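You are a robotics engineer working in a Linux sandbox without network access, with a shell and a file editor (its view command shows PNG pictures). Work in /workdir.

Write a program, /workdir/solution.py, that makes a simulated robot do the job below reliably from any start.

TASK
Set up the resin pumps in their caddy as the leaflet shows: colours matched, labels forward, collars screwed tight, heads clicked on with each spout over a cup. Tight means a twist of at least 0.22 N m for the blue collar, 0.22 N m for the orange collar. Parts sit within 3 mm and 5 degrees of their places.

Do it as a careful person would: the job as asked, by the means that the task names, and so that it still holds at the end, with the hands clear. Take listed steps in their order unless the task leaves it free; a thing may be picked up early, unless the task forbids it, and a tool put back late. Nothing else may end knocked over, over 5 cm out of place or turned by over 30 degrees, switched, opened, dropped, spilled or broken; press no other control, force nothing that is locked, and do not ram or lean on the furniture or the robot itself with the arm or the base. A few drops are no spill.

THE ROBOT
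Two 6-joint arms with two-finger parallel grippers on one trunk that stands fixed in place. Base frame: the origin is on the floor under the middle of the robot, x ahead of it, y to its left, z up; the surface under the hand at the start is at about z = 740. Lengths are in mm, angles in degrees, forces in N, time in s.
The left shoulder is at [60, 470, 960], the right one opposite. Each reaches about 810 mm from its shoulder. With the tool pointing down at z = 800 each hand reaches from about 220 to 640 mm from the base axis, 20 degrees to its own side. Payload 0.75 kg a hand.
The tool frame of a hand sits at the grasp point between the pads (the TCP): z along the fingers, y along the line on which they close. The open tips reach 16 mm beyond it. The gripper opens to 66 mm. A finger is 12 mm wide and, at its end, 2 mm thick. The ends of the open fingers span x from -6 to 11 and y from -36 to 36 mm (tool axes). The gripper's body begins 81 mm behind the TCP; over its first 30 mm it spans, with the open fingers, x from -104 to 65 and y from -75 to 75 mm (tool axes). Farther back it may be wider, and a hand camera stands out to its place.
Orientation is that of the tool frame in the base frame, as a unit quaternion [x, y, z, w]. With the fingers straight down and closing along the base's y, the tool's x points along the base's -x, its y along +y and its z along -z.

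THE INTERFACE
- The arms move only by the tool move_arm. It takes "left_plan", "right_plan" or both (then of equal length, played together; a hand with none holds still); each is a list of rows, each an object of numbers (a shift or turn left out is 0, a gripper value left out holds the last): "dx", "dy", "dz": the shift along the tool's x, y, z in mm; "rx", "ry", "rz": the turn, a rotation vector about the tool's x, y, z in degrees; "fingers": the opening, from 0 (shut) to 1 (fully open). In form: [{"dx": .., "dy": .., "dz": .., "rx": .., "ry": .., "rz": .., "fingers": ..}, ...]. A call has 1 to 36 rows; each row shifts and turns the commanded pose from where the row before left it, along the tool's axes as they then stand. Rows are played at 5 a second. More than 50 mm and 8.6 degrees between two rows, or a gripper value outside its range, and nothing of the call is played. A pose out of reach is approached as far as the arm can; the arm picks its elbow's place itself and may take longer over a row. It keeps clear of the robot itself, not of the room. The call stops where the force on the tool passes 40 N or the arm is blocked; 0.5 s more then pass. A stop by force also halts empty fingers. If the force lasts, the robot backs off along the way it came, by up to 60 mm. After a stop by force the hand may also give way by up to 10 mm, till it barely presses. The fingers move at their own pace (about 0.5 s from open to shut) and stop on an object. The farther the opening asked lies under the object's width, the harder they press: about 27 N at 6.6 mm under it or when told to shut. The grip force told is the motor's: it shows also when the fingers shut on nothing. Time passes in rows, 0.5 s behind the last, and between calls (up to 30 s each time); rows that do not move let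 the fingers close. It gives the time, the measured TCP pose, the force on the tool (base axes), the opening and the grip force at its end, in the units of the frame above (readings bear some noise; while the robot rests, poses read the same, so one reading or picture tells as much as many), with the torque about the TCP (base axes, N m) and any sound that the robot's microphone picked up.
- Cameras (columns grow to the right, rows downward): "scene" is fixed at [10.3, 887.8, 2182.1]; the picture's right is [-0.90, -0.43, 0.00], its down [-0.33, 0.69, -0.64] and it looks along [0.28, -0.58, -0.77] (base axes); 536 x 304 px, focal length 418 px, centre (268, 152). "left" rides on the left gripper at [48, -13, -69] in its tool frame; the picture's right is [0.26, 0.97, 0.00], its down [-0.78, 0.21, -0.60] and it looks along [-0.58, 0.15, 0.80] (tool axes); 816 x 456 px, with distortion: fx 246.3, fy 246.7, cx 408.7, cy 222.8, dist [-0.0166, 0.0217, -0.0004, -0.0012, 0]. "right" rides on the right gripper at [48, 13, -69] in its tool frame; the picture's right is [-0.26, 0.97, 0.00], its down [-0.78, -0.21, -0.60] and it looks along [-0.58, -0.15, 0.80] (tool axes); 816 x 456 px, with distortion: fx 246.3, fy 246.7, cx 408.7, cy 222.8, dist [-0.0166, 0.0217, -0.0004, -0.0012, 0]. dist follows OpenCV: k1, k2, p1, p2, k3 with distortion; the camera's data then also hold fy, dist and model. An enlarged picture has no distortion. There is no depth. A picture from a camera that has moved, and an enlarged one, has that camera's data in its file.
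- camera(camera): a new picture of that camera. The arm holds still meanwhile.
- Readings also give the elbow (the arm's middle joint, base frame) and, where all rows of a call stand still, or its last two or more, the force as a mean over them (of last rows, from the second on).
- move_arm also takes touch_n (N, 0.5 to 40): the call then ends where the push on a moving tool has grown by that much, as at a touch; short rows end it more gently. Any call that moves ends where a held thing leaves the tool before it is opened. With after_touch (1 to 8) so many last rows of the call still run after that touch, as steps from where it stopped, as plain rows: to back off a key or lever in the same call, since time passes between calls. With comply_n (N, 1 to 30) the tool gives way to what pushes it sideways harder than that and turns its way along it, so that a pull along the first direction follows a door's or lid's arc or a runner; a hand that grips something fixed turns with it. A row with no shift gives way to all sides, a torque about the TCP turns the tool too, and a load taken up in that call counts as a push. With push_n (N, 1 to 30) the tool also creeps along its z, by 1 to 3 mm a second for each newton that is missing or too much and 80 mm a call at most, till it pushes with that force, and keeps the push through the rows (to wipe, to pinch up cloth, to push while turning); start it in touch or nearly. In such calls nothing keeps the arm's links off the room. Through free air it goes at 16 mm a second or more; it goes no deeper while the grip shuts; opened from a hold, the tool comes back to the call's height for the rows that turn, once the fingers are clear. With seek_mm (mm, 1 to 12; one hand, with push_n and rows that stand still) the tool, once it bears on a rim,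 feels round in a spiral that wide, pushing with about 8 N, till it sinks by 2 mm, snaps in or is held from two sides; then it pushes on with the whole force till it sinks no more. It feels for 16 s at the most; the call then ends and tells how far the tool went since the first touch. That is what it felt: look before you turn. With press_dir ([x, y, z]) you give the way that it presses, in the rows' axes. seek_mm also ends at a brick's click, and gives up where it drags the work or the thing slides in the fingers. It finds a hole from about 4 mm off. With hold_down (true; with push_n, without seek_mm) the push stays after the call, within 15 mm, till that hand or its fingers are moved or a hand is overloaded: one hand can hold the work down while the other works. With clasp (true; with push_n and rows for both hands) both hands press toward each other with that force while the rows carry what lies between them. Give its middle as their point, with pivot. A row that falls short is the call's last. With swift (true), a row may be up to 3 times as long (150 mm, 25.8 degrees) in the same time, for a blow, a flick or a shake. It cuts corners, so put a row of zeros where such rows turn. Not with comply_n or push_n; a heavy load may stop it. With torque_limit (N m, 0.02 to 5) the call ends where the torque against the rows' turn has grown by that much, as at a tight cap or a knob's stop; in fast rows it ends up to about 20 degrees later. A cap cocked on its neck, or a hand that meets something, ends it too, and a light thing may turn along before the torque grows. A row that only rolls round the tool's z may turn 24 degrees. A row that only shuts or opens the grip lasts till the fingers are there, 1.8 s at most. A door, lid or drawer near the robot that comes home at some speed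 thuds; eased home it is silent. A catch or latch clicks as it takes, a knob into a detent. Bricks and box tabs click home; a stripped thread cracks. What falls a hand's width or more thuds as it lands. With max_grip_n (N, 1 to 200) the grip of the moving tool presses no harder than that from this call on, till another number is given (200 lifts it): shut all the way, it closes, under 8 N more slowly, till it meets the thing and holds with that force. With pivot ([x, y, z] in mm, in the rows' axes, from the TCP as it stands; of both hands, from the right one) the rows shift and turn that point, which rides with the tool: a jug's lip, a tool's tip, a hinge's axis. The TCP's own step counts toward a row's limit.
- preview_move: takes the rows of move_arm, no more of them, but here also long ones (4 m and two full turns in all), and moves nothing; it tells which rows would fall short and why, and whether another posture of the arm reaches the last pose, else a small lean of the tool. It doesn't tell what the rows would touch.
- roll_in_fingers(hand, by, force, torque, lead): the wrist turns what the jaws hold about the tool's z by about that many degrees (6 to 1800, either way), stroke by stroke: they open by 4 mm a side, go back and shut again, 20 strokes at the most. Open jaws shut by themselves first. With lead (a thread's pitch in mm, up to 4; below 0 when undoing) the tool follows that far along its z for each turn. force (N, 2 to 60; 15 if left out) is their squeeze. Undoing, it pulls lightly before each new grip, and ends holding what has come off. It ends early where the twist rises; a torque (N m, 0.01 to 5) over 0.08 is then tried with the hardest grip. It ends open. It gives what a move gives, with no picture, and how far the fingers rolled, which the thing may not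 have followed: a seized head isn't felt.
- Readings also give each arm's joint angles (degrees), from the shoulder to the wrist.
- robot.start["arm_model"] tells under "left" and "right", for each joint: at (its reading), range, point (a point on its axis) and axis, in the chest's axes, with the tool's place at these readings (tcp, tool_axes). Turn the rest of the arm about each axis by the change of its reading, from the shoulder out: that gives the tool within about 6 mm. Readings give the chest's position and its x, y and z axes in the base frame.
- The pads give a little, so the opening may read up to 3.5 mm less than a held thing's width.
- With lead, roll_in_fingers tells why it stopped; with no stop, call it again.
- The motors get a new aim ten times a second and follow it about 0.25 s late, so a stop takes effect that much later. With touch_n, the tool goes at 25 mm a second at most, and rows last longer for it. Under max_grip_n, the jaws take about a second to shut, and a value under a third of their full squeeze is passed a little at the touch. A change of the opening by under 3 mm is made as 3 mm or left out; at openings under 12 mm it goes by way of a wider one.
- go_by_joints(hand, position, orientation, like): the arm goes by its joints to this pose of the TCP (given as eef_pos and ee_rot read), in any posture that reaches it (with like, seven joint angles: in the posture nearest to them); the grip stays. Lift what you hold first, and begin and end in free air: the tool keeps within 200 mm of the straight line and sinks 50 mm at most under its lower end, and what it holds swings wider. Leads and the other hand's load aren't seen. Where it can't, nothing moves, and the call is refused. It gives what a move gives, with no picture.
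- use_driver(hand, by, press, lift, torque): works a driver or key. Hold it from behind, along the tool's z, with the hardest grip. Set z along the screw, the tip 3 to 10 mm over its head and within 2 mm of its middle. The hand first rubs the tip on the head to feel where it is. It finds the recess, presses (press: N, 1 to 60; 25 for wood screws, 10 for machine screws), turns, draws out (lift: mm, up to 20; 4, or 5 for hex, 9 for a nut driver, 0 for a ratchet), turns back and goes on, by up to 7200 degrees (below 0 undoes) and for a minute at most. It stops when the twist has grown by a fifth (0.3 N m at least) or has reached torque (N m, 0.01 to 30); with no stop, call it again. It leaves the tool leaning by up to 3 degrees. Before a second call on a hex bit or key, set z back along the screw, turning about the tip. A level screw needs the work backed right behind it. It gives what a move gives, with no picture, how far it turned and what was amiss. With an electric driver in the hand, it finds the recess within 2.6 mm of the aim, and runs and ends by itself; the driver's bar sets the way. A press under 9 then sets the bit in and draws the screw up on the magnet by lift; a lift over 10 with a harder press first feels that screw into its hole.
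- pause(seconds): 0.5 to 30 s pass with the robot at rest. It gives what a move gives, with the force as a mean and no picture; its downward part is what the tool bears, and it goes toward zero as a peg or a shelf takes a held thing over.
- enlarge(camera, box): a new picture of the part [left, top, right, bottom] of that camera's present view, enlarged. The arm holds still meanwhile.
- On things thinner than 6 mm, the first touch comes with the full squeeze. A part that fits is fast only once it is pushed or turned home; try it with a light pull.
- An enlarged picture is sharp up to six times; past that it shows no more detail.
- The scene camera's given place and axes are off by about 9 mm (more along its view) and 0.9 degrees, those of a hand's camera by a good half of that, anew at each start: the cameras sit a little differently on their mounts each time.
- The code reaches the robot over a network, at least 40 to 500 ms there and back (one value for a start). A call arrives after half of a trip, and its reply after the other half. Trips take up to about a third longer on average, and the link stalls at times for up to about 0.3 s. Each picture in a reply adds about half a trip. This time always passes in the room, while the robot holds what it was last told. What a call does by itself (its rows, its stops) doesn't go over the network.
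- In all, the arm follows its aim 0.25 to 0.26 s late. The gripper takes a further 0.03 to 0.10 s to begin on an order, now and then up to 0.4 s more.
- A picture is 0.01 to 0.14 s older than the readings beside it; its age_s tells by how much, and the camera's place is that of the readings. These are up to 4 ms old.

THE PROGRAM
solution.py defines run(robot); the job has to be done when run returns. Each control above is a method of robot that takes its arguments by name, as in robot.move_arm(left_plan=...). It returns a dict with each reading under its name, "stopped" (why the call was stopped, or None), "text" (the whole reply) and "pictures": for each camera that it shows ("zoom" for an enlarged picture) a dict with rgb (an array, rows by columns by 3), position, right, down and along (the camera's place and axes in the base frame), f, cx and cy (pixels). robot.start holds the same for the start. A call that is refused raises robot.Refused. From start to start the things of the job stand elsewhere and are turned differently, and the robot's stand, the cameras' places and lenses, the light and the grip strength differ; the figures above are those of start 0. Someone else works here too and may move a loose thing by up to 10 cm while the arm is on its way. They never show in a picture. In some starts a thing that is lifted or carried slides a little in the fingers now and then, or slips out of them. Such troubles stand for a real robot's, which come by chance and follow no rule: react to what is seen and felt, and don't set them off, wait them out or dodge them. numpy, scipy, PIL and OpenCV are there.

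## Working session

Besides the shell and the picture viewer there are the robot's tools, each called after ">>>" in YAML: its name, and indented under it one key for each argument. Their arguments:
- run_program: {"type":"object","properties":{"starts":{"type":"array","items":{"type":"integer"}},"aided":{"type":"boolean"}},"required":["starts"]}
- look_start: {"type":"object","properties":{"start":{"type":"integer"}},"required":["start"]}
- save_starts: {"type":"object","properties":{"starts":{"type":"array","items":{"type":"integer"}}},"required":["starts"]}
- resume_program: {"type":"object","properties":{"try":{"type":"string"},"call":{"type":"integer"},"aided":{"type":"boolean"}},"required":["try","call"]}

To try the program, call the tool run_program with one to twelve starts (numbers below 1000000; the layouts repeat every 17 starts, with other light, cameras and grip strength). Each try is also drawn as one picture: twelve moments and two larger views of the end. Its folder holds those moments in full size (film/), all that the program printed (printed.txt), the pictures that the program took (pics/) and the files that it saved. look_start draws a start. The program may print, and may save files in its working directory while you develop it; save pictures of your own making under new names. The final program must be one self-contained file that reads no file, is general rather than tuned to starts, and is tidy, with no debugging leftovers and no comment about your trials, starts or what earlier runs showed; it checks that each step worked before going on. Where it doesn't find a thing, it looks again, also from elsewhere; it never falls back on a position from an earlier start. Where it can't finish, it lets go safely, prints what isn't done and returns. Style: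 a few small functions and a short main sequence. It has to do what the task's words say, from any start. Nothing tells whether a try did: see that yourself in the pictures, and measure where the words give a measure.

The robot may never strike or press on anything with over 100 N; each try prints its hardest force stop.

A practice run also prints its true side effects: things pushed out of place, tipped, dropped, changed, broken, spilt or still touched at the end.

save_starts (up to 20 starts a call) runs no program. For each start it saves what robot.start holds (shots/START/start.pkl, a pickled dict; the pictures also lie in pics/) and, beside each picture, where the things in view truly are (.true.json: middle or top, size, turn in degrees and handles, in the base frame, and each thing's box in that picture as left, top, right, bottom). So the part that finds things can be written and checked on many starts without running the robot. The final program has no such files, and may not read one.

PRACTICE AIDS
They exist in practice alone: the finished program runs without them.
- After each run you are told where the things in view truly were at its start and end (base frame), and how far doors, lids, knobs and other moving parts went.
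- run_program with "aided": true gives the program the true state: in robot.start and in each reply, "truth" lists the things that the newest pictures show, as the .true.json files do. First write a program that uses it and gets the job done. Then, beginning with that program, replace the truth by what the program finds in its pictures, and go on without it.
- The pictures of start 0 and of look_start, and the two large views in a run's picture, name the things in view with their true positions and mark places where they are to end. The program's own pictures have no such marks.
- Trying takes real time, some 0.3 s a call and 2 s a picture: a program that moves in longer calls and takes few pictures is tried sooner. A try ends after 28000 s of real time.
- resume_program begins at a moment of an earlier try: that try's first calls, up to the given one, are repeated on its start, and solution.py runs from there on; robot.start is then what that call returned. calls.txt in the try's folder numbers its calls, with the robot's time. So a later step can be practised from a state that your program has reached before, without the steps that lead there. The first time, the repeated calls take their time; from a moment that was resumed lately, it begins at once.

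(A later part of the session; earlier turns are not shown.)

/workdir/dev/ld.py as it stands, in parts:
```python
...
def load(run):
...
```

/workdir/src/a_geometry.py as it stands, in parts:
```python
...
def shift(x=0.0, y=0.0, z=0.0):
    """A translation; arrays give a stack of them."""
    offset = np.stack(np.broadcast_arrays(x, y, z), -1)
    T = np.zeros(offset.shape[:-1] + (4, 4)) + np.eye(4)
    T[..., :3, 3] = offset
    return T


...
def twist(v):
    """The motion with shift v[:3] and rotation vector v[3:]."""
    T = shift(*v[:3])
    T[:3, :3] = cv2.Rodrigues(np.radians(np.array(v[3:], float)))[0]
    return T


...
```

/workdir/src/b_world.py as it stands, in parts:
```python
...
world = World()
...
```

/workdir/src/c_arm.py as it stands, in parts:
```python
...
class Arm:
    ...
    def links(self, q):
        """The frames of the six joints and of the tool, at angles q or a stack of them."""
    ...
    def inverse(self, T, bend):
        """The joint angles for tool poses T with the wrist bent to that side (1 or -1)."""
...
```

```bash
cd /workdir && ls runs/016_start0 | grep -v '^p[0-9]' ; dev/lg 016_start0 | grep -v PIC | awk '/>> fit_bottle/{f=1} f' | cut -c1-200 | head -150
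```

```text
calls.pkl
calls.txt
end.pkl
film
film.png
log.txt
pics
printed.txt
s079.pkl
s097.pkl
s144.pkl
solution.py
[97 t185] >> fit_bottle bottle
[97 t185] >> bring bottle 
[97 t185] >> locate bottle 1
[98 t189] right 12 {} [276.7, -471.2, 1005.2] F [5.1, -0.1, 1.9] w 65.5 right joints allow a turn about the tool's z of: [170.0, -170.0]
[99 t192] left 9 {} [486.1, 297.2, 924.3] F [-8.2, 1.9, -0.6] w 65.9 left joints allow a turn about the tool's z of: [230.0, -110.0]
[100 t192] fused bottle q 0.82 seen 1.00 chi 1 err [5.4 -3.9 -0.1] tilt 0/0 yaw 96/-83
[101 t196] left 14 {} [513.0, 353.1, 889.3] F [0.7, -0.5, 2.9] w 65.9 left joints allow a turn about the tool's z of: [290.0, -50.0]
[102 t196] fused bottle q 0.84 seen 0.99 chi 7 err [4.1 -3.9 -0.6] tilt 0/0 yaw 96/-83
[103 t203] left 25 {} [441.1, 193.2, 894.3] F [-6.2, 8.1, -0.8] w 65.9 left joints allow a turn about the tool's z of: [270.0, -70.0]
[104 t203] fused bottle q 0.72 seen 1.00 chi 2 err [3.7 -4.1 -0.6] tilt 0/0 yaw 96/-83
[104 t203] >> plan_transfer orange bottle 
[104 t203] << plan 0.4 left w27.4 h90 lean-70 at[0. 0. 119.] None [268.9 -100.6 756. ] cpu 0.0
[104 t203] >> pick_up orange bottle 
[105 t211] left 26 {} [475.5, 249.4, 870.2] F [-5.3, 4.5, 3.5] w 47.2 left joints allow a turn about the tool's z of: [320.0, -20.0]
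[106 t212] left 1 {} [476.4, 248.4, 872.9] F [4.3, -4.5, -5.0] w 47.2 left joints allow a turn about the tool's z of: [320.0, -30.0]
[106 t212] << settle 1.8
[107 t212] fused orange bottle q 0.85 seen 1.00 chi 6 err [2.7 -4.2 -0.8] tilt 0/0 yaw 96/-83
[108 t214] left 3 {} [492.9, 250.3, 861.7] F [-5.4, 4.0, 4.0] w 47.2 left joints allow a turn about the tool's z of: [320.0, -20.0]
[109 t215] left 2 {} [493.8, 248.1, 864.1] F [-0.7, 0.9, -4.8] w 47.2 left joints allow a turn about the tool's z of: [320.0, -20.0]
[109 t215] << settle 1.6
[110 t215] fused orange bottle q 0.79 seen 0.88 chi 1 err [2.6 -4.1 -0.9] tilt 0/0 yaw 96/-83
[110 t215] << settle 1.0
[111 t217] left 4 {} [517.9, 250.7, 857.8] F [-5.9, 3.5, 2.4] w 47.2 left joints allow a turn about the tool's z of: [320.0, -20.0]
[112 t218] left 1 {} [517.4, 250.0, 857.2] F [-0.8, 2.8, 3.1] w 47.2 left joints allow a turn about the tool's z of: [320.0, -20.0]
[113 t220] left 1 {} [517.0, 249.7, 856.4] F [5.1, -4.5, -6.0] w 47.2 left joints allow a turn about the tool's z of: [320.0, -20.0]
[114 t220] left 1 {} [515.3, 251.8, 856.1] F [7.3, -5.4, -5.8] w 47.2 left joints allow a turn about the tool's z of: [320.0, -20.0]
[114 t220] << settle 1.2
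[115 t222] left 2 {'max_grip_n': 200} [515.2, 251.9, 856.3] F [5.2, -4.4, -0.5] w 25.2 left joints allow a turn about the tool's z of: [320.0, -20.0]
[116 t224] left 5 {} [512.0, 252.0, 892.9] F [4.8, -2.7, -10.3] w 25.2 left joints allow a turn about the tool's z of: [310.0, -30.0]
[117 t224] fused orange bottle q 0.81 seen 0.57 chi 1 err [2.7 -4.6 -1.7] tilt 1/1 yaw 97/-83
[117 t224] >> set_down left 
[118 t233] left 36 {} [421.4, -12.8, 947.0] F [-6.2, 8.9, -2.0] w 25.2 left joints allow a turn about the tool's z of: [150.0, -200.0]
[119 t238] left 25 {} [291.7, -85.1, 906.9] F [-3.9, 9.0, -0.2] w 25.2 left joints allow a turn about the tool's z of: [40.0, -310.0]
[120 t238] fused orange bottle q 0.81 seen 0.57 chi 4 err [-2.8 -2.5 0.7] tilt 1/2 yaw -1/180
[122 t241] left 3 {} [294.1, -90.9, 913.8] F [-0.8, 1.8, -8.6] w 25.2 left joints allow a turn about the tool's z of: [40.0, -310.0]
[123 t242] left 1 {} [293.5, -92.3, 916.2] F [2.8, -1.5, -8.6] w 25.2 left joints allow a turn about the tool's z of: [40.0, -310.0]
[124 t243] left 1 {} [292.4, -93.4, 918.2] F [3.7, -2.3, -8.7] w 25.2 left joints allow a turn about the tool's z of: [40.0, -310.0]
[125 t244] left 1 {} [291.4, -93.7, 920.3] F [4.8, -8.5, -9.5] w 25.2 left joints allow a turn about the tool's z of: [40.0, -310.0]
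[126 t245] left 1 {} [293.0, -91.9, 919.3] F [3.5, -7.4, -9.3] w 25.2 left joints allow a turn about the tool's z of: [40.0, -310.0]
[126 t245] << settle 1.2
[127 t245] fused orange bottle q 0.81 seen 0.58 chi 0 err [-3.2 -1.8 1.4] tilt 0/0 yaw -2/179
[129 t248] left 3 {} [295.7, -92.5, 911.8] F [1.5, 1.0, 1.0] w 25.2 left joints allow a turn about the tool's z of: [30.0, -310.0]
[130 t249] left 1 {} [293.6, -92.8, 905.7] F [1.3, -1.4, 0.3] w 25.2 left joints allow a turn about the tool's z of: [30.0, -310.0]
[131 t250] left 1 {} [293.1, -92.1, 904.3] F [1.2, -1.5, -1.6] w 25.2 left joints allow a turn about the tool's z of: [40.0, -310.0]
[131 t250] << settle 0.5
[132 t250] fused orange bottle q 0.81 seen 0.57 chi 0 err [-2.8 -1.8 1.1] tilt 0/1 yaw -2/179
[133 t252] left 1 {} [293.1, -91.9, 903.2] F [1.4, -0.4, -0.8] w 25.2 left joints allow a turn about the tool's z of: [30.0, -310.0]
[134 t253] left 2 {} [292.8, -91.7, 902.8] F [4.6, -7.0, -6.7] w 25.2 left joints allow a turn about the tool's z of: [30.0, -310.0]
[135 t254] left 1 {} [294.3, -91.8, 903.8] F [5.8, -8.3, -7.8] w 25.2 left joints allow a turn about the tool's z of: [30.0, -310.0]
[136 t255] left 1 {} [293.6, -92.2, 905.1] F [5.0, -8.3, -7.7] w 25.2 left joints allow a turn about the tool's z of: [30.0, -310.0]
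[137 t256] left 1 {} [291.8, -91.0, 902.9] F [1.7, -3.7, -7.2] w 25.2 left joints allow a turn about the tool's z of: [40.0, -310.0]
[138 t258] left 1 {} [292.2, -90.8, 902.5] F [-0.7, 1.5, -7.3] w 25.2 left joints allow a turn about the tool's z of: [30.0, -310.0]
[138 t258] << settle 3.3
[139 t259] left 5 {} [293.4, -93.3, 876.6] F [-4.6, 8.8, 4.0] w 25.2 left joints allow a turn about the tool's z of: [30.0, -320.0]
[139 t259] << settle 4.2
[139 t259] << set_down 1.5
[139 t259] >> let_go left 45.2
[140 t261] left 2 {} [293.8, -93.8, 877.3] F [-3.3, 6.9, 2.0] w 45.0 left joints allow a turn about the tool's z of: [30.0, -320.0]
[141 t262] left 4 {} [294.2, -55.8, 899.7] F [4.7, -8.1, -4.1] w 45.0 left joints allow a turn about the tool's z of: [30.0, -320.0]
[141 t262] >> locate orange bottle 1
[142 t270] left 32 {} [263.0, 475.9, 998.0] F [5.1, 0.2, 3.0] w 45.0 left joints allow a turn about the tool's z of: [170.0, -180.0]
[143 t273] right 9 {} [286.0, -153.7, 933.1] F [-5.3, -5.4, -0.6] w 65.5 right joints allow a turn about the tool's z of: [120.0, -220.0]
[144 t273] fused orange bottle q 0.98 seen 0.88 chi 3 err [-2.3 -3.3 0.1] tilt 1/0 yaw -1/179
[144 t273] RESULT orange bottle [-0. 1.1 0.1 0.6 0.1 0.1]
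[144 t273] >> fit_bottle bottle
[144 t273] >> bring bottle 
[144 t273] >> locate bottle 1
[145 t276] right 9 {} [275.2, -469.3, 1001.8] F [5.8, 0.9, 2.3] w 65.5 right joints allow a turn about the tool's z of: [170.0, -170.0]
[146 t280] left 13 {} [585.0, 182.7, 910.4] F [-10.8, 4.7, -1.1] w 65.9 left joints allow a turn about the tool's z of: [280.0, -60.0]
[147 t280] fused bottle q 0.94 seen 1.00 chi 3 err [1.3 -5.2 -0.5] tilt 0/0 yaw 46/-43
[148 t283] left 11 {} [537.9, 117.7, 886.5] F [1.9, -2.6, 1.7] w 65.9 left joints allow a turn about the tool's z of: [280.0, -60.0]
[149 t283] fused bottle q 0.84 seen 1.00 chi 1 err [1.3 -5.3 -0.5] tilt 0/0 yaw 46/-43
[149 t283] >> plan_transfer blue bottle 
[149 t283] << plan 4.9 left w27.4 h150 lean-60 at[-3.7 2.2 121.5] None [378.6 -103.4 756. ] cpu 0.6
[149 t283] >> pick_up blue bottle 
[150 t292] left 25 {} [590.5, 127.9, 871.0] F [-9.5, 10.9, 2.0] w 47.2 left joints allow a turn about the tool's z of: [90.0, -250.0]
[151 t293] left 2 {} [591.1, 128.6, 872.0] F [-0.1, 0.3, -2.8] w 47.2 left joints allow a turn about the tool's z of: [90.0, -250.0]
[152 t294] left 2 {} [591.7, 123.4, 884.9] F [10.0, -9.8, -2.9] w 47.2 left joints allow a turn about the tool's z of: [90.0, -250.0]
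[152 t294] << settle 1.4
[153 t294] fused blue bottle q 0.82 seen 0.92 chi 6 err [0.5 -5.4 -0.6] tilt 0/0 yaw 46/-43
[154 t296] left 4 {} [606.7, 128.5, 876.2] F [-10.6, 11.5, 1.3] w 47.2 left joints allow a turn about the tool's z of: [90.0, -260.0]
[154 t296] << settle 2.8
[155 t296] fused blue bottle q 0.86 seen 0.88 chi 2 err [0.4 -5.4 -0.6] tilt 0/0 yaw 46/-43
[156 t298] left 1 {} [607.3, 129.0, 873.4] F [-10.5, 11.5, 2.0] w 47.2 left joints allow a turn about the tool's z of: [90.0, -260.0]
[157 t299] left 2 {} [606.4, 125.9, 873.3] F [9.1, -9.2, -1.3] w 47.2 left joints allow a turn about the tool's z of: [90.0, -250.0]
[158 t300] left 1 {} [604.5, 127.7, 871.3] F [12.2, -12.5, -4.2] w 47.2 left joints allow a turn about the tool's z of: [90.0, -250.0]
[158 t300] << settle 2.6
[159 t302] left 4 {} [624.8, 135.6, 860.2] F [-10.1, 9.8, 1.1] w 47.2 left joints allow a turn about the tool's z of: [90.0, -260.0]
[159 t302] << settle 1.8
[160 t304] left 2 {'max_grip_n': 200} [624.7, 135.4, 860.1] F [-10.1, 9.5, 2.8] w 27.4 left joints allow a turn about the tool's z of: [90.0, -260.0]
[161 t306] left 6 {} [622.0, 137.5, 887.8] F [0.5, -0.9, -8.0] w 27.4 left joints allow a turn about the tool's z of: [80.0, -260.0]
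[162 t306] fused blue bottle q 0.89 seen 0.69 chi 1 err [1.2 -4.6 -1.2] tilt 1/1 yaw 47/-42
[162 t306] >> set_down left 
[163 t315] left 36 {} [415.4, -57.5, 932.6] F [-11.2, 12.0, -4.1] w 27.4 left joints allow a turn about the tool's z of: [230.0, -110.0]
[164 t317] left 8 {} [388.4, -90.6, 933.7] F [-16.0, 15.7, -3.1] w 27.4 left joints allow a turn about the tool's z of: [260.0, -80.0]
[165 t317] fused blue bottle q 0.97 seen 0.68 chi 5 err [-2.9 -1.8 -0.1] tilt 1/1 yaw -92/179
[166 t317] fused caddy q 0.87 seen 0.26 chi 2 err [-2.8 -2.6 0. ] tilt 0/0 yaw 179/179
[167 t320] left 2 {} [390.6, -90.0, 929.1] F [10.1, -9.6, -7.2] w 27.4 left joints allow a turn about the tool's z of: [260.0, -80.0]
[168 t321] left 1 {} [388.7, -88.3, 928.6] F [13.7, -14.1, -5.7] w 27.4 left joints allow a turn about the tool's z of: [260.0, -80.0]
[169 t322] left 1 {} [389.3, -88.2, 927.9] F [19.4, -18.9, -5.8] w 27.4 left joints allow a turn about the tool's z of: [260.0, -80.0]
[170 t323] left 2 {} [389.4, -88.2, 928.2] F [2.6, -3.3, -2.9] w 27.4 left joints allow a turn about the tool's z of: [260.0, -80.0]
[170 t323] << settle 1.3
[171 t323] fused blue bottle q 0.97 seen 0.68 chi 0 err [-2.6 -2.3 -0.2] tilt 0/0 yaw -92/179
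[172 t323] fused caddy q 0.84 seen 0.21 chi 1 err [-2.7 -2.7 0. ] tilt 0/0 yaw 179/179
[173 t326] left 2 {} [390.2, -88.9, 923.0] F [-16.5, 14.9, -2.9] w 27.4 left joints allow a turn about the tool's z of: [260.0, -80.0]
[174 t327] left 1 {} [391.3, -89.7, 919.2] F [-1.2, 1.2, -1.0] w 27.4 left joints allow a turn about the tool's z of: [260.0, -80.0]
[175 t328] left 1 {} [390.0, -88.8, 916.0] F [1.4, -2.0, -1.0] w 27.4 left joints allow a turn about the tool's z of: [260.0, -80.0]
[175 t328] << settle 1.2
[176 t328] fused blue bottle q 0.97 seen 0.68 chi 0 err [-2.5 -2.5 -1. ] tilt 0/1 yaw -91/180
[177 t329] left 1 {} [389.6, -88.4, 913.8] F [-4.5, 4.1, -1.8] w 27.4 left joints allow a turn about the tool's z of: [260.0, -80.0]
[178 t331] left 2 {} [391.3, -89.3, 917.3] F [7.4, -7.9, -5.5] w 27.4 left joints allow a turn about the tool's z of: [260.0, -80.0]
[179 t332] left 1 {} [390.4, -88.3, 914.5] F [16.3, -16.2, -6.2] w 27.4 left joints allow a turn about the tool's z of: [260.0, -80.0]
[180 t333] left 1 {} [390.1, -88.6, 920.7] F [-6.7, 5.2, -6.4] w 27.4 left joints allow a turn about the tool's z of: [260.0, -80.0]
[181 t334] left 1 {} [391.2, -89.8, 917.1] F [12.5, -12.2, -6.7] w 27.4 left joints allow a turn about the tool's z of: [260.0, -80.0]
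[182 t335] left 1 {} [390.8, -89.4, 917.1] F [7.5, -8.3, -8.0] w 27.4 left joints allow a turn about the tool's z of: [260.0, -80.0]
[182 t335] << settle 1.7
[183 t337] left 5 {} [391.6, -91.5, 911.0] F [-7.6, 10.2, 8.1] w 27.4 left joints allow a turn about the tool's z of: [260.0, -80.0]
[183 t337] << settle 26.2
[184 t354] left 6 {'push_n': 10, 'press_dir': [-0.8603326679839906, 0.025392093442764812, 0.5091001296308437], 'seek_mm': 5} [399.5, -90.1, 910.4] F [-6.4, 4.3, 7.8] w 27.0 left joints allow
[184 t354] << set_down 22.7
[184 t354] >> let_go left 47.4
[185 t355] left 2 {} [404.3, -88.3, 908.4] F [-6.3, 3.0, 6.8] w 47.2 left joints allow a turn about the tool's z of: [260.0, -80.0]
[186 t357] left 4 {} [435.6, -45.0, 911.5] F [17.3, -14.7, -2.2] w 47.2 left joints allow a turn about the tool's z of: [260.0, -80.0]
[186 t357] >> locate blue bottle 1
[187 t361] left 16 {} [261.7, 475.4, 1001.6] F [5.0, -0.1, 1.9] w 47.2 left joints allow a turn about the tool's z of: [170.0, -180.0]
[188 t364] right 9 {} [391.6, -157.8, 952.0] F [-6.7, -5.3, -1.1] w 65.5 right joints allow a turn about the tool's z of: [110.0, -230.0]
[190 t364] fused blue bottle q 0.90 seen 0.76 chi 0 err [-1.4 -3.3 -0.3] tilt 50/51 yaw 179/179
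[191 t364] fused blue bottle q 0.80 seen 0.75 chi 1 err [-1.5 -3.3 -0.6] tilt 51/51 yaw 179/179
[191 t364] Traceback (most recent call last):
 File "solution.py", line 1844, in run
 try: _run(Spy(robot))
 ~~~~^^^^^^^^^^^^
 File "solution.py", line 1754, in run
 fit_bottle(bottle)
 ~~~~~~~~~~^^^^^^^^
 File "solution.py", line 1822, in g
 try: r = f(*a, **k)
 ~^^^^^^^^^
 File "solution.py", line 1731, in fit_bottle
 log("RESULT", bottle, untwist(inv(caddy.pose() @ shift(*POCKET[bottle.colour], CADDY_FLOOR) @ label_of(bottle)[1]) @ bottle.pose()))
 ~~~~~~~~~~~~~~~~^^^
TypeError: 'NoneType' object is not subscriptable

[191 t364] real 172 cpu 27
```

```bash
cd /workdir && cat dev/m_fric.py dev/t8.py dev/t9.py dev/u5.py | cut -c1-220; dev/lg 016_start2 | grep -v PIC | awk '/>> fit_bottle/{f=1} f' | sed 's/ [a-z]* joints allow.*//' | cut -c1-170 | head -90
```

```text
def run(robot):
    furnish(robot)
    left, arm = world.arms
    park(left)
    draw = np.random.default_rng(1)
    for spot, lean in (((330, -90, 960), 0), ((540, -330, 1000), 35)):
        T = shift(*spot) @ turn("z", 50) @ turn("y", 180 - lean)
        go(arm, postures(arm, T[None])[0][0, 0])
        c = arm.readings.copy()
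        for k in range(40):
            n = c + draw.normal(size=6) * (0.4, 0.9, 0.6, 0.4, 0.4, 0.5) * (2 if k % 4 == 0 else 1)
            command("move_arm", right_plan=rows_through(arm.forward(np.array([c, n])), 4, 2)); c = n
            command("move_arm", right_plan=[{}] * 3)
from cal import *
import json
R={r:calibrated(r) for r in('005_start14','005_start1','005_start16')}
def truth(run,name):
    s=run.split('start')[1]
    import glob
    for f in glob.glob(f'/workdir/shots/{s}/pics/*.true.json'):
        for t in json.load(open(f))['things']:
            if t['name']==name: yield t
def best(p,m,cands):
    out=[]
    for T in cands:
        T=inv(p['C'])@T
        try:
            T=coarse(p,m,T,60);T,c=fit(p,m,T,Ls=(24,16,12,6,3),sig=(8,8,8,10,10,10))
        except Exception as e: continue
        if c: out.append(((c['w0']/(1+(c['r']/3)**2)).mean(),T))
    return max(out,key=lambda a:a[0])
def collar(g,p):
    rt,z1,rh,rb=g;c=p['col']
    return [lathe([(rb,0),(18,z1),(rt,17.5)],c),lathe([(rh,17.5),(rh,17.52)],'hole')]
def cup(g,p):
    return [lathe([(g[0],0),(19,g[1])],'yellow')]
def bottle(g,p):
    hb,bev,rn,ri,lw,l0,l1,zs,rs=g
    return [rbox([-28,-28,0],[28,28,hb],bev,'cream'),lathe([(rn,hb),(rn,128)],'cream'),lathe([(ri,128),(ri,128.02)],'hole'),box([-lw,-28.1,l0],[lw,-28,l1],p['col'])]
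def pump(g,p):
    zf,rb,zb,rs,zt=g;c=p['col']
    return [lathe([(13,0),(13,zf)],c),lathe([(rb,zf),(rb,zb)],c),lathe([(rs,zb),(rs,zt-.5),(rs-.5,zt)],c)]
ims=[]
for key,build,g,dz,sig in(('collar',collar,[17.5,16,7.5,18],-9,[4,4,4,.5,.5,.5]),('cup',cup,[14,42],-21,[4,4,4,1,1,1]),('bottle',bottle,[108,4,13.5,10.5,22,25,90,0,0],-64,[4,4,4,.5,.5,.5]),('pump',pump,[2,6.5,14,4,36],42
    Q=[]
    for run,P in R.items():
        for p in P:
            if p['note'] and p['note'].endswith(key):
                p['col']={'square resin bottle':'blue','square hardener bottle':'orange'}.get(p['note'],p['note'].split()[0])
                ts=[t for t in truth(run,p['note']) if t['tilt']<3]
                ts=[t for t in ts if np.linalg.norm(project(p,apply(inv(p['C']),np.array([t['centre']])))[0]-[408,228])<150 or key=='pump']
                if not ts: continue
                t=ts[0];T=inv(p['C'])@mat(Rr('z',t['yaw']),np.array(t['centre'])+[0,0,dz]);m=build(g,p)
                try:
                    T=coarse(p,m,T,30);p['T'],c=fit(p,m,T,Ls=(16,12,6,3),sig=(4,4,4,1,1,1));s=(c['w0']/(1+(c['r']/3)**2)).mean()
                except Exception as e: continue
                if s>.5: Q.append(p)
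    print(key,len(Q));g=shape_fit(Q,build,g,sig,5,Ls=(12,6,3))
    ims+=[draw(p,build(g,p),p['T'])[:,150:700] for p in Q[::max(1,len(Q)//3)][:3]]
mont(ims,'/workdir/v/a.png',4,480)
from cal import *
P=calibrated('005_start14')
def rect(p,T,x0,x1,y0,y1,s=2.5,step=20):
    X,Y=np.meshgrid(np.arange(x0,x1,1/s),np.arange(y1,y0,-1/s));C=apply(inv(p['C'])@T,np.c_[X.ravel(),Y.ravel(),0*X.ravel()]);uv=(project(p,C)-.5).astype(np.float32).reshape(*X.shape,2)
    im=cv2.remap(np.ascontiguousarray(p['rgb'][...,::-1]),uv[...,0],uv[...,1],cv2.INTER_LINEAR)
    for x in range(int(np.ceil(x0/step))*step,x1,step):
        for y in range(int(np.ceil(y0/step))*step,y1,step): cv2.circle(im,(int((x-x0)*s),int((y1-y)*s)),2 if x and y else 3,(0,255,0) if x and y else (0,0,255),-1)
    return im
B=lambda z:mat(Rr('z',-81),[525,-359,740+z])
V=lambda y:B(0)@mat(Rr('x',90),[0,y,0])
ims=[rect(P[39],B(132),-110,110,-10,130),rect(P[39],B(8),-110,110,-10,130),rect(P[38],B(8),-110,110,-10,130),rect(P[38],V(53),-110,110,0,140),rect(P[39],V(53),-110,110,0,140),rect(P[38],V(75),-110,110,0,140)]
ims+=[rect(P[i],B(8),-110,110,-120,20) for i in(50,53,54,51,52,44)]
mont(ims,'/workdir/v/a.png',3,550)
b=lambda p:np.ascontiguousarray(p['rgb'][...,::-1])
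mont([b(P[i]) for i in (1,3,4,5,6,7,8,9,10,11,12,13)],'/workdir/v/b.png',4,480)
from off import *
def seq(run,arm):
    calls,st=pickle.load(open(f'/workdir/runs/{run}/calls.pkl','rb'))
    def pose(r):
        T=shift(*r[arm.name+'_eef_pos']);T[:3,:3]=Rotation.from_quat(r[arm.name+'_ee_rot']).as_matrix();return T
    def ang(r): return np.delete(r[arm.name+"_joint angles"],2)*np.array([-arm.side,1,1,-arm.side,1,-arm.side])
    C=pose(st);out=[]
    for name,k,r in calls:
        rows=k.get(arm.name+'_plan')
        if not rows: continue
        for w in rows: C=C@twist([w.get(a,0) for a in("dx","dy","dz","rx","ry","rz")])
        b=np.sign(ang(r)[4]);out.append((arm.inverse(C,b),arm.inverse(pose(r),b),len(rows),r[arm.name+'_force']))
    return out
if __name__=='__main__':
  np.set_printoptions(precision=2)
  im=np.full((900,1800,3),255,np.uint8)
  for row,(run,arm) in enumerate((('014_start3',world.arms[1]),('014_start3',world.arms[0]),('014_start4',world.arms[1]))):
    o=seq(run,arm);c=np.array([a[0] for a in o]);q=np.array([a[1] for a in o])
    dq=np.diff(q,axis=0);lag=(c-q)[1:];pre=c[1:]-q[:-1]
    for j in range(6):
        x0,y0=150+300*j,150+300*row
        cv2.line(im,(x0-140,y0),(x0+140,y0),(200,200,200));cv2.line(im,(x0,y0-140),(x0,y0+140),(200,200,200))
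        for g in(-1,-.5,.5,1): cv2.line(im,(x0-140,y0+int(g*120)),(x0+140,y0+int(g*120)),(235,235,235))
        for n,(a,b) in enumerate(zip(dq[:,j],lag[:,j])): cv2.circle(im,(int(x0+np.clip(a,-2.3,2.3)*60),int(y0-b*120)),2,[(255,0,0),(0,160,0),(0,0,255),(0,0,0)][min(n//25,3)],-1)
  cv2.imwrite('/workdir/v/a.png',im)
[153 t223] >> fit_bottle bottle
[153 t223] >> bring bottle 
[153 t223] >> locate bottle 1
[154 t227] right 12 {} [279.9, -469.7, 999.8] F [5.0, 0.4, 1.5] w 66.0
[155 t230] left 11 {} [569.8, 283.2, 914.7] F [-8.8, 2.8, -0.8] w 66.0
[156 t230] fused bottle q 0.71 seen 1.00 chi 3 err [1.5 -6.1 -2.7] tilt 2/0 yaw -22/-111
[157 t233] left 12 {} [532.8, 215.1, 893.8] F [1.0, 0.2, 2.0] w 66.0
[158 t233] fused bottle q 0.60 seen 0.96 chi 10 err [0.8 -6. -2.5] tilt 2/0 yaw -21/-111
[158 t233] >> plan_transfer orange bottle 
[158 t233] << plan 0.9 left w27.4 h150 lean-70 at[0. 0. 119.] None [264.2 -104.1 756. ] cpu 0.0
[158 t233] >> pick_up orange bottle 
[159 t241] left 32 {} [590.0, 280.4, 875.7] F [-6.9, 0.3, 3.4] w 47.1
[160 t242] left 2 {} [591.5, 280.7, 876.7] F [4.6, -1.3, -4.6] w 47.1
[161 t243] left 1 {} [591.1, 280.6, 882.7] F [7.7, -1.9, -5.1] w 47.1
[161 t243] << settle 1.5
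[162 t243] fused orange bottle q 0.78 seen 0.72 chi 25 err [1.9 -6.6 -2.4] tilt 1/0 yaw -22/-111
[163 t244] left 3 {} [597.0, 266.8, 875.4] F [-7.3, 1.7, 3.6] w 47.1
[164 t245] left 1 {} [602.3, 265.9, 875.3] F [-8.3, 1.5, 3.7] w 47.1
[164 t245] << settle 1.3
[165 t245] fused orange bottle q 0.97 seen 0.68 chi 28 err [2.5 -7. -2.3] tilt 1/0 yaw -22/-111
[165 t245] << settle 1.6
[166 t247] left 3 {} [617.3, 247.4, 869.6] F [-7.7, 2.4, 3.6] w 47.1
[167 t247] left 1 {} [617.1, 246.5, 869.0] F [-0.5, 0.7, 2.3] w 47.1
[168 t248] left 1 {} [616.9, 247.2, 867.3] F [6.9, -0.6, -4.2] w 47.1
[168 t248] << settle 1.5
[169 t250] left 2 {'max_grip_n': 200} [616.1, 247.1, 866.6] F [5.4, -0.8, -0.2] w 24.7
[170 t251] left 5 {} [613.2, 247.3, 899.8] F [8.0, -0.8, -10.6] w 24.7
[171 t251] fused orange bottle q 0.81 seen 0.47 chi 0 err [4.2 -7.1 -3. ] tilt 0/1 yaw -22/-110
[171 t251] >> set_down left 
[172 t259] left 36 {} [485.2, 65.2, 909.2] F [-8.4, 7.5, -3.6] w 24.7
[173 t264] left 21 {} [269.9, -94.6, 918.1] F [-6.1, 9.0, -1.9] w 24.7
[174 t264] fused orange bottle q 0.63 seen 0.59 chi 2 err [-1.7 -0.1 0.7] tilt 0/2 yaw -92/180
[176 t266] left 2 {} [276.8, -101.4, 922.1] F [-7.5, 9.4, -1.0] w 24.7
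[177 t266] left 1 {} [277.2, -101.9, 922.6] F [-7.8, 9.3, -1.0] w 24.7
[178 t267] left 1 {} [276.5, -102.7, 924.5] F [-4.0, 5.0, -0.9] w 24.7
[179 t268] left 1 {} [277.4, -102.7, 923.9] F [1.8, -2.1, -5.2] w 24.7
[180 t269] left 1 {} [275.9, -100.8, 921.5] F [-1.6, 1.1, -6.0] w 24.7
[181 t270] left 1 {} [276.3, -101.4, 922.3] F [0.6, -0.3, -5.4] w 24.7
[181 t270] << settle 1.6
[182 t270] fused orange bottle q 0.63 seen 0.59 chi 2 err [-2.1 0.8 1.1] tilt 1/1 yaw -92/-180
[184 t271] left 3 {} [276.0, -104.6, 912.6] F [0.7, -0.4, 0.2] w 24.7
[185 t272] left 1 {} [274.7, -103.0, 907.4] F [1.6, -2.1, -1.6] w 24.7
[186 t273] left 2 {} [273.8, -101.8, 907.2] F [-2.6, 3.5, -7.0] w 24.7
[187 t274] left 1 {} [276.6, -101.3, 908.5] F [-1.7, 1.3, -5.6] w 24.7
[188 t275] left 1 {} [278.3, -101.9, 908.1] F [2.6, -3.7, -6.7] w 24.7
[189 t276] left 1 {} [276.4, -101.4, 909.5] F [3.2, -2.8, -8.0] w 24.7
[189 t276] << settle 0.8
[190 t276] fused orange bottle q 0.64 seen 0.59 chi 3 err [-2.8 1.9 0.7] tilt 1/2 yaw -92/-179
[191 t277] left 1 {} [277.8, -101.0, 907.3] F [9.9, -10.5, -9.0] w 24.7
[192 t278] left 1 {} [275.6, -101.9, 909.4] F [8.1, -10.8, -9.2] w 24.7
[192 t278] << settle 0.9
[193 t279] left 5 {} [276.5, -108.6, 904.8] F [-5.5, 9.6, 9.9] w 24.7
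[193 t279] << settle 28.3
[194 t296] left 6 {'push_n': 10, 'press_dir': [-0.9452175082873017, 0.032336416843169166, 0.3248356787252429], 'seek_mm': 5} [278.0, -110.6, 904.8] F [7.8, -8.1, 5.5] w 2
[194 t296] << set_down 24.1
[194 t296] >> let_go left 44.7
[195 t298] left 2 {} [277.7, -110.4, 905.6] F [-0.8, 1.6, -0.5] w 44.5
[196 t299] left 4 {} [287.0, -70.4, 902.8] F [6.7, -8.4, -4.9] w 44.5
[196 t299] >> locate orange bottle 1
[197 t303] left 15 {} [262.3, 476.2, 995.9] F [5.2, -1.2, 1.9] w 44.5
[198 t306] right 9 {} [286.6, -170.9, 951.9] F [-4.7, -4.7, -0.6] w 66.0
[200 t306] fused orange bottle q 0.93 seen 0.56 chi 0 err [-0.6 1.7 -6.5] tilt 100/104 yaw -102/-177
[201 t306] fused orange bottle q 0.71 seen 0.63 chi 6 err [-0.5 0.8 -5.4] tilt 101/104 yaw -104/-177
[201 t306] Traceback (most recent call last):
 File "solution.py", line 1844, in run
 try: _run(Spy(robot))
 ~~~~^^^^^^^^^^^^
 File "solution.py", line 1754, in run
 fit_bottle(bottle)
 ~~~~~~~~~~^^^^^^^^
 File "solution.py", line 1822, in g
 try: r = f(*a, **k)
 ~^^^^^^^^^
 File "solution.py", line 1731, in fit_bottle
 log("RESULT", bottle, untwist(inv(caddy.pose() @ shift(*POCKET[bottle.colour], CADDY_FLOOR) @ label_of(bottle)[1]) @ bottle.pose()))
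 ~~~~~~~~~~~~~~~~^^^
TypeError: 'NoneType' object is not subscriptable

[201 t306] real 152 cpu 25
```

View /workdir/runs/016_start2/film.png

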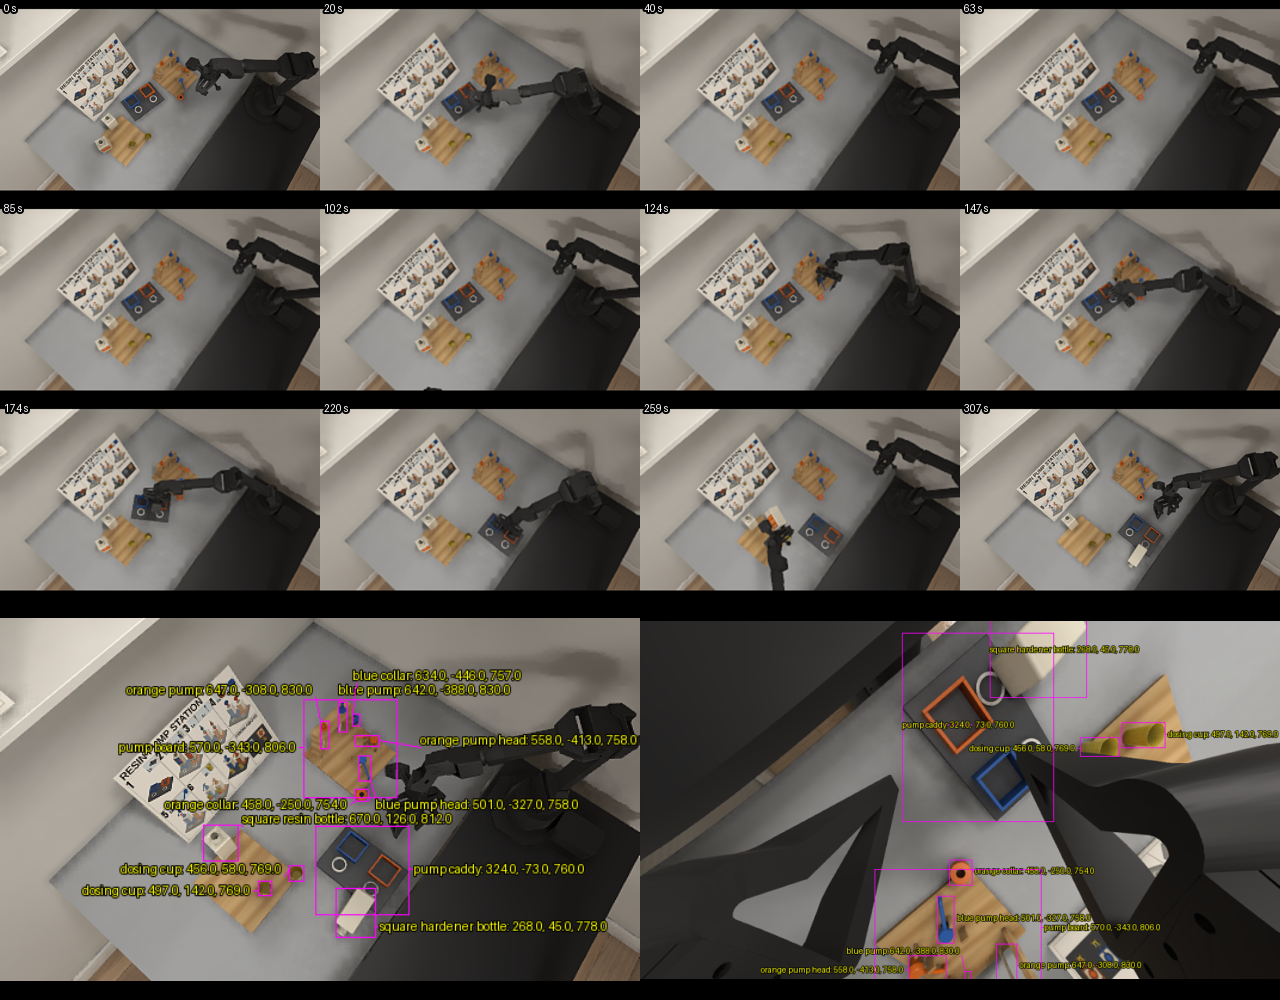

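```bash
cd /workdir/dev && cat > w1.py <<'E'
from u5 import *
np.set_printoptions(precision=2,floatmode='fixed',sign='+')
def seq2(run,arm):
    calls,st=pickle.load(open(f'/workdir/runs/{run}/calls.pkl','rb'))
    def pose(r):
        T=shift(*r[arm.name+'_eef_pos']);T[:3,:3]=Rotation.from_quat(r[arm.name+'_ee_rot']).as_matrix();return T
    def ang(r): return np.delete(r[arm.name+"_joint angles"],2)*np.array([-arm.side,1,1,-arm.side,1,-arm.side])
    C=pose(st);out=[]
    for n,(name,k,r) in enumerate(calls):
        rows=k.get(arm.name+'_plan')
        if not rows: continue
        for w in rows: C=C@twist([w.get(a,0) for a in("dx","dy","dz","rx","ry","rz")])
        b=np.sign(ang(r)[4]);q=ang(r)
        L=arm.links(q);tcp=L[-1][:3,3];F=np.array(r[arm.name+'_force']);M=np.array(r[arm.name+'_ft_torque'])
        tau=np.array([T[:3,a]@(M+np.cross(tcp-T[:3,3],F)/1000) for T,a in zip(L,(2,1,1,0,1,0))])
        out.append((n+1,arm.inverse(C,b),arm.inverse(pose(r),b),q,tau,len(rows)))
    return out
if __name__=='__main__':
    o=seq2(sys.argv[1],world.arms[int(sys.argv[2])]);a,b=int(sys.argv[3]),int(sys.argv[4])
    for p,c in zip(o,o[1:]):
        if a<=c[0]<=b: print(c[0],c[5],'dq',(c[2]-p[2])[:5],'lag',(c[1]-c[2])[:5],'tau',c[4][:5])
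E
python3 w1.py 016_start0 0 118 139; python3 w1.py 016_start2 0 173 193
```

```text
118 36 dq [-10.10  +4.47  -9.64 +79.67 +10.09] lag [-0.14 +0.16 -0.88 +0.38 -0.55] tau [+0.30 +1.28 +3.42 -0.04 +0.67]
119 25 dq [ -6.64  +3.02  -7.03 +54.57  +6.16] lag [-0.36 +0.26 -1.01 -0.35 -0.33] tau [-0.06 +0.61 +2.73 +0.37 -0.06]
122 3 dq [-0.05 +0.12 -1.76 +2.12 +0.57] lag [-0.44 -1.29 -0.87 -1.21 -0.20] tau [-0.12 +5.15 +3.78 +0.71 +0.97]
123 1 dq [-0.22 -0.12 -0.04 -0.93 +0.09] lag [-0.35 -1.45 -0.83 -0.99 -0.67] tau [+1.31 +5.21 +2.80 +0.33 +1.60]
124 1 dq [-0.07 -0.02 -0.05 -0.43 -0.42] lag [-0.28 -1.59 -0.78 -0.15 -0.60] tau [+1.64 +5.16 +2.48 +0.27 +1.68]
125 1 dq [-0.08 -0.24 +0.02 +0.22 +0.00] lag [+0.26 -1.49 -0.18 +0.26 -0.61] tau [+0.72 +5.32 +1.16 +0.14 +1.44]
126 1 dq [+0.39 +0.03 +0.01 +1.12 -0.31] lag [+0.11 -1.51 -0.19 -0.47 -0.32] tau [+0.38 +5.30 +1.54 +0.18 +1.44]
129 3 dq [-0.06 +1.05 +0.11 -3.35 -0.15] lag [-0.32 +0.36 -0.18 -0.35 -0.81] tau [+1.14 -0.45 -0.22 -0.15 +0.28]
130 1 dq [-0.05 +0.70 -0.05 +0.20 -0.48] lag [-0.27 +0.29 +0.01 -0.07 -0.68] tau [+0.50 -0.15 -0.49 -0.18 +0.21]
131 1 dq [-0.04 -0.03 +0.16 +0.10 +0.19] lag [-0.23 +0.32 +0.05 -0.16 -0.38] tau [+0.23 +0.72 -0.04 +0.02 +0.13]
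133 1 dq [+0.03 +0.11 +0.01 +0.06 -0.08] lag [-0.26 +0.21 +0.04 -0.60 -0.31] tau [+0.59 +0.35 -0.05 +0.01 +0.18]
134 2 dq [+0.01 -0.01 -0.01 +0.42 +0.07] lag [-0.25 -1.13 +0.07 -1.14 -0.38] tau [+0.94 +3.61 +0.35 -0.02 +1.17]
135 1 dq [-0.03 -0.07 +0.08 -1.12 +0.21] lag [-0.22 -1.19 -0.01 -0.54 -0.59] tau [+1.26 +4.10 +0.23 -0.15 +1.24]
136 1 dq [+0.03 +0.01 +0.03 -0.27 -0.56] lag [-0.25 -1.20 -0.04 +0.31 -0.48] tau [+1.01 +4.22 +0.45 -0.17 +1.38]
137 1 dq [-0.00 -0.06 +0.15 +1.31 +0.14] lag [-0.25 -1.13 -0.18 -0.13 -0.11] tau [+0.06 +4.02 +1.59 +0.28 +0.92]
138 1 dq [-0.01 -0.03 -0.02 +0.15 +0.29] lag [-0.23 -1.10 -0.79 -0.74 -0.28] tau [-0.13 +4.36 +3.14 +0.56 +0.82]
139 5 dq [-0.09 +3.86 -0.37 -5.89 -2.25] lag [-0.20 +0.30 -0.60 -0.41 -0.53] tau [-0.52 -1.38 +1.54 +0.40 -0.40]
173 21 dq [-14.16 +13.94 -10.36 -50.29 +32.82] lag [-0.12 -1.03 -0.67 -1.96 +0.46] tau [-1.74 +1.60 +3.10 +1.37 +1.65]
176 2 dq [+0.02 +0.79 -2.42 +0.52 -0.58] lag [-0.13 -1.10 -0.65 -1.79 +0.49] tau [-2.35 +0.95 +2.84 +1.09 +1.99]
177 1 dq [-0.01 +0.02 -0.11 -0.05 -0.07] lag [-0.12 -1.12 -0.55 -2.12 +0.82] tau [-2.40 +0.94 +2.84 +1.29 +1.76]
178 1 dq [-0.01 +0.12 -0.22 -0.50 +0.44] lag [-0.11 -1.24 -0.33 -1.75 +0.70] tau [-1.16 +0.83 +1.74 +0.78 +0.86]
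179 1 dq [+0.01 -0.09 +0.26 -0.19 -0.42] lag [-0.09 -2.45 +0.02 -1.20 +0.63] tau [+0.51 +2.92 +1.13 +0.46 -0.71]
180 1 dq [+0.00 +0.05 -0.21 +1.40 +0.42] lag [-0.10 -2.50 +0.22 -2.05 +0.80] tau [-0.55 +3.48 +2.32 +0.96 -0.19]
181 1 dq [-0.00 -0.01 +0.03 -0.38 -0.11] lag [-0.09 -2.61 +0.42 -2.51 +0.43] tau [+0.13 +3.25 +1.80 +0.89 -0.38]
184 3 dq [-0.31 +0.96 +1.03 -3.05 -1.27] lag [-0.36 -1.38 +0.82 -2.13 +0.61] tau [+0.16 -0.03 -0.11 +0.01 +0.01]
185 1 dq [-0.06 +0.08 +0.72 -0.12 -0.31] lag [+0.19 -1.45 +0.55 -1.64 +0.94] tau [+0.40 +0.78 -0.08 -0.04 -0.43]
186 2 dq [+0.07 +0.01 -0.09 +0.51 +0.47] lag [+0.40 -2.69 -0.06 -1.68 +0.85] tau [-0.56 +4.24 +3.23 +1.32 -0.06]
187 1 dq [+0.27 +0.01 -0.28 +0.15 +0.14] lag [+0.30 -2.87 +0.03 -1.84 +0.73] tau [-0.63 +3.48 +2.42 +0.83 -0.04]
188 1 dq [-0.00 -0.07 +0.17 -0.29 -0.63] lag [-0.16 -3.00 -0.14 -1.80 +0.97] tau [+0.68 +3.74 +1.27 +0.63 -1.22]
189 1 dq [-0.00 -0.01 -0.09 +0.07 +0.67] lag [-0.26 -3.10 -0.06 -1.45 +0.80] tau [+1.29 +4.43 +1.70 +0.92 -1.51]
191 1 dq [+0.01 -0.19 +1.07 -1.35 -0.92] lag [-0.54 -3.37 +0.64 -1.90 +0.61] tau [+3.21 +4.61 -0.15 +0.13 -2.93]
192 1 dq [-0.26 -0.33 +0.21 -0.10 -0.21] lag [-0.48 -3.26 +0.43 -1.90 +0.70] tau [+2.13 +4.79 +0.11 +0.21 -2.61]
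193 5 dq [-0.21 +1.84 -1.01 -3.20 +0.29] lag [-0.40 -0.27 +0.68 -0.86 +0.05] tau [-1.01 -5.00 -0.62 -0.41 +2.25]
```

```bash
cd /workdir/dev && python3 w1.py 015_start4 1 3 44 | cut -c1-130; python3 - <<'E'
import pickle
c,s=pickle.load(open('/workdir/runs/016_start0/calls.pkl','rb'))
for n in range(121,127): print(n+1,c[n][2]['left_joint angles'],c[n][2]['left_ee_rot'],c[n][2]['left_ft_torque'],c[n][2]['time'])
print(c[125][2]['text'])
E
```

```text
3 4 dq [-0.01 +1.20 +0.03 -1.04 -0.25] lag [+0.19 +0.63 +0.06 +0.29 +0.36] tau [-0.14 -1.64 -0.97 -0.00 +0.04]
4 3 dq [-0.02 +0.05 -0.04 +0.06 +0.09] lag [+0.21 +0.58 +0.10 +0.24 +0.28] tau [-0.18 -1.44 -0.69 +0.04 +0.17]
5 2 dq [+0.05 +0.52 +0.14 -0.11 +0.07] lag [-0.05 +0.59 +0.15 +0.46 +0.24] tau [-0.44 -1.65 -1.39 -0.23 -0.16]
6 3 dq [-0.01 -0.00 +0.06 -0.00 -0.06] lag [-0.04 +0.60 +0.08 +0.46 +0.30] tau [-0.18 -1.39 -1.08 -0.15 -0.08]
7 1 dq [-0.04 +0.16 +0.06 +0.25 +0.44] lag [-0.30 +0.29 -0.26 +0.46 -0.12] tau [-0.05 +0.94 +3.25 -0.10 +1.98]
8 3 dq [-0.01 +0.02 -0.01 -0.00 -0.01] lag [-0.29 +0.28 -0.26 +0.46 -0.11] tau [+0.14 +0.97 +2.86 -0.02 +1.70]
9 1 dq [-0.33 +0.02 -0.04 +0.07 +0.37] lag [-0.28 +0.03 -0.21 +0.28 +0.03] tau [+0.13 +0.50 +1.67 -0.09 +0.98]
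10 3 dq [-0.01 +0.01 -0.03 -0.00 +0.02] lag [-0.27 +0.02 -0.18 +0.28 +0.01] tau [+0.18 +0.65 +1.76 +0.01 +0.98]
11 9 dq [-2.12 -2.01 -0.34 -0.29 +0.50] lag [-0.35 -1.39 +0.04 +0.29 -0.38] tau [-0.14 +1.95 +0.65 -0.13 -0.44]
12 3 dq [-0.07 -0.09 -0.09 +0.05 +0.02] lag [-0.28 -1.29 +0.13 +0.24 -0.41] tau [+0.29 +1.55 +0.06 +0.07 -0.68]
13 4 dq [+0.38 -1.17 +0.06 +0.52 -0.08] lag [+0.17 -1.16 -0.10 +0.54 -0.08] tau [-0.53 +1.32 -0.59 -0.32 -1.05]
14 3 dq [+0.07 -0.10 -0.12 -0.01 -0.04] lag [+0.11 -1.06 +0.02 +0.55 -0.05] tau [-0.10 +0.77 -1.11 -0.16 -1.26]
15 3 dq [-0.03 -1.50 +0.04 +0.21 -0.50] lag [-0.08 -1.06 +0.13 +0.41 -0.06] tau [-0.10 +1.06 -1.38 -0.00 -1.49]
16 3 dq [+0.03 -0.08 +0.08 -0.06 -0.10] lag [-0.11 -0.99 +0.05 +0.47 +0.04] tau [+0.48 +0.35 -1.76 +0.24 -1.47]
17 2 dq [-0.02 -0.93 -0.05 +0.17 +0.10] lag [-0.13 -0.92 +0.08 +0.35 -0.06] tau [-0.17 +0.63 -1.57 -0.04 -1.47]
18 3 dq [-0.00 -0.00 -0.02 +0.00 +0.02] lag [-0.13 -0.92 +0.09 +0.34 -0.08] tau [-0.05 +0.44 -1.65 +0.01 -1.48]
19 4 dq [+0.12 +0.37 +0.06 -0.62 +0.56] lag [+0.24 +0.33 +0.36 +0.27 -0.04] tau [-0.76 -1.35 -0.83 -0.19 -0.00]
20 3 dq [-0.01 +0.06 -0.06 +0.06 +0.10] lag [+0.26 +0.27 +0.42 +0.22 -0.13] tau [-0.41 -0.87 -0.26 -0.05 +0.23]
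21 2 dq [+0.34 -0.11 +0.68 -0.06 -0.67] lag [+0.26 -0.61 +0.32 +0.28 +0.02] tau [-0.09 -0.77 -2.66 -0.01 -1.62]
22 3 dq [-0.01 +0.03 -0.05 +0.06 +0.12] lag [+0.27 -0.64 +0.37 +0.22 -0.10] tau [+0.33 -0.22 -2.11 +0.14 -1.48]
23 1 dq [+0.10 -0.00 +0.01 -0.42 -0.04] lag [+0.20 -0.39 -0.23 +0.20 +0.02] tau [-0.27 +1.24 +1.38 +0.02 +0.47]
24 3 dq [+0.01 +0.01 -0.06 -0.00 +0.04] lag [+0.19 -0.40 -0.17 +0.20 -0.03] tau [-0.73 +0.43 +0.67 -0.24 +0.32]
25 1 dq [+0.07 +0.12 -0.89 +0.05 +0.61] lag [+0.22 +0.16 -0.28 +0.24 -0.14] tau [-0.43 +1.23 +3.49 -0.17 +2.07]
26 3 dq [+0.06 +0.02 -0.08 -0.00 +0.05] lag [+0.16 +0.13 -0.20 +0.24 -0.19] tau [+0.02 +0.77 +2.81 +0.03 +1.78]
27 4 dq [-0.16 +1.32 +0.04 +0.58 -0.12] lag [-0.30 +0.21 -0.01 +0.37 -0.31] tau [-0.10 +0.70 +2.48 -0.05 +1.55]
28 3 dq [-0.00 +0.03 -0.04 +0.00 +0.02] lag [-0.30 +0.18 +0.03 +0.37 -0.32] tau [+0.10 +0.59 +2.61 +0.04 +1.70]
29 1 dq [+0.02 -0.01 -0.01 -0.01 -0.24] lag [-0.37 -0.21 +0.51 +0.46 -0.74] tau [+0.23 -0.27 +0.41 +0.14 +0.53]
30 3 dq [-0.06 -0.04 +0.06 +0.04 -0.44] lag [-0.31 -0.18 +0.45 +0.42 -0.30] tau [+0.12 -0.53 -0.89 +0.05 -0.38]
31 2 dq [+0.05 +0.09 +0.01 +0.00 -0.10] lag [+0.00 +0.34 +0.04 +0.41 -0.01] tau [+0.39 -0.35 +1.04 +0.09 +1.01]
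32 3 dq [+0.01 +0.02 -0.03 -0.00 +0.01] lag [-0.01 +0.33 +0.07 +0.41 -0.02] tau [-0.29 -0.15 +1.32 -0.15 +1.15]
33 1 dq [+0.23 +0.07 +0.13 +0.07 +0.15] lag [+0.12 +0.48 -0.12 +0.23 +0.26] tau [-0.23 -0.18 +1.08 +0.01 +0.87]
34 3 dq [-0.02 +0.10 -0.09 +0.05 +0.10] lag [+0.13 +0.38 -0.03 +0.18 +0.16] tau [-0.19 -0.54 +0.73 +0.06 +0.81]
35 4 dq [+0.01 +0.27 -1.29 +0.23 -0.27] lag [+0.01 +0.15 -0.42 +0.24 -0.10] tau [-0.11 +0.85 +3.04 -0.10 +2.04]
36 3 dq [+0.03 -0.03 +0.01 -0.06 -0.08] lag [-0.02 +0.18 -0.44 +0.30 -0.02] tau [-0.71 +0.63 +2.66 -0.38 +1.84]
37 3 dq [-0.01 +0.58 +0.05 +0.12 -0.43] lag [-0.06 +0.22 +0.21 +0.33 +0.08] tau [+0.01 -0.21 +0.93 +0.13 +0.78]
38 3 dq [-0.03 +0.07 -0.03 +0.06 +0.06] lag [-0.03 +0.16 +0.24 +0.27 +0.02] tau [-0.02 -0.05 +0.68 +0.12 +0.50]
39 2 dq [+0.58 -0.03 +0.06 +0.04 +0.07] lag [+0.09 +0.07 -0.21 +0.29 -0.14] tau [-0.32 +0.73 +1.91 -0.17 +1.20]
40 3 dq [+0.03 -0.06 +0.09 -0.06 -0.14] lag [+0.06 +0.12 -0.30 +0.34 -0.00] tau [-0.57 +0.66 +1.94 -0.28 +1.28]
41 1 dq [-0.02 +0.11 -0.51 +0.30 -0.02] lag [+0.09 +0.02 -0.22 +0.24 -0.39] tau [+0.19 +0.97 +3.08 -0.04 +2.07]
42 3 dq [+0.04 -0.01 -0.01 -0.06 -0.07] lag [+0.05 +0.04 -0.20 +0.30 -0.32] tau [-0.35 +0.83 +2.72 -0.29 +1.82]
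43 11 dq [+1.22 -1.74 -2.64 +0.36 +1.69] lag [+0.01 -1.09 -0.33 +0.47 -0.06] tau [-0.51 +2.00 +1.43 -0.12 +0.10]
44 3 dq [-0.00 +0.02 -0.11 +0.00 +0.09] lag [+0.01 -1.11 -0.21 +0.47 -0.15] tau [+0.12 +1.80 +0.93 +0.18 -0.20]
122 [59.0, 32.1, 0.0, 98.3, -61.0, -30.4, -134.6] [0.596, -0.576, 0.406, 0.386] [-0.11, -0.03, -0.09] 241.1
123 [59.1, 32.1, 0.0, 98.2, -60.2, -30.6, -135.5] [0.594, -0.575, 0.41, 0.386] [0.16, 0.03, 0.09] 242.1
124 [59.3, 32.0, 0.0, 98.2, -59.8, -30.8, -135.6] [0.592, -0.573, 0.411, 0.39] [0.11, -0.03, 0.09] 243.2
125 [59.3, 31.8, 0.0, 98.1, -60.2, -30.9, -135.2] [0.591, -0.573, 0.411, 0.391] [0.0, -0.04, -0.02] 244.2
126 [58.9, 31.7, 0.0, 98.1, -61.3, -31.0, -134.2] [0.592, -0.574, 0.408, 0.392] [0.06, -0.05, 0.14] 245.3Traceback (most recent call last):
  File "<stdin>", line 3, in <module>
KeyError: 'left_joint angles'
```

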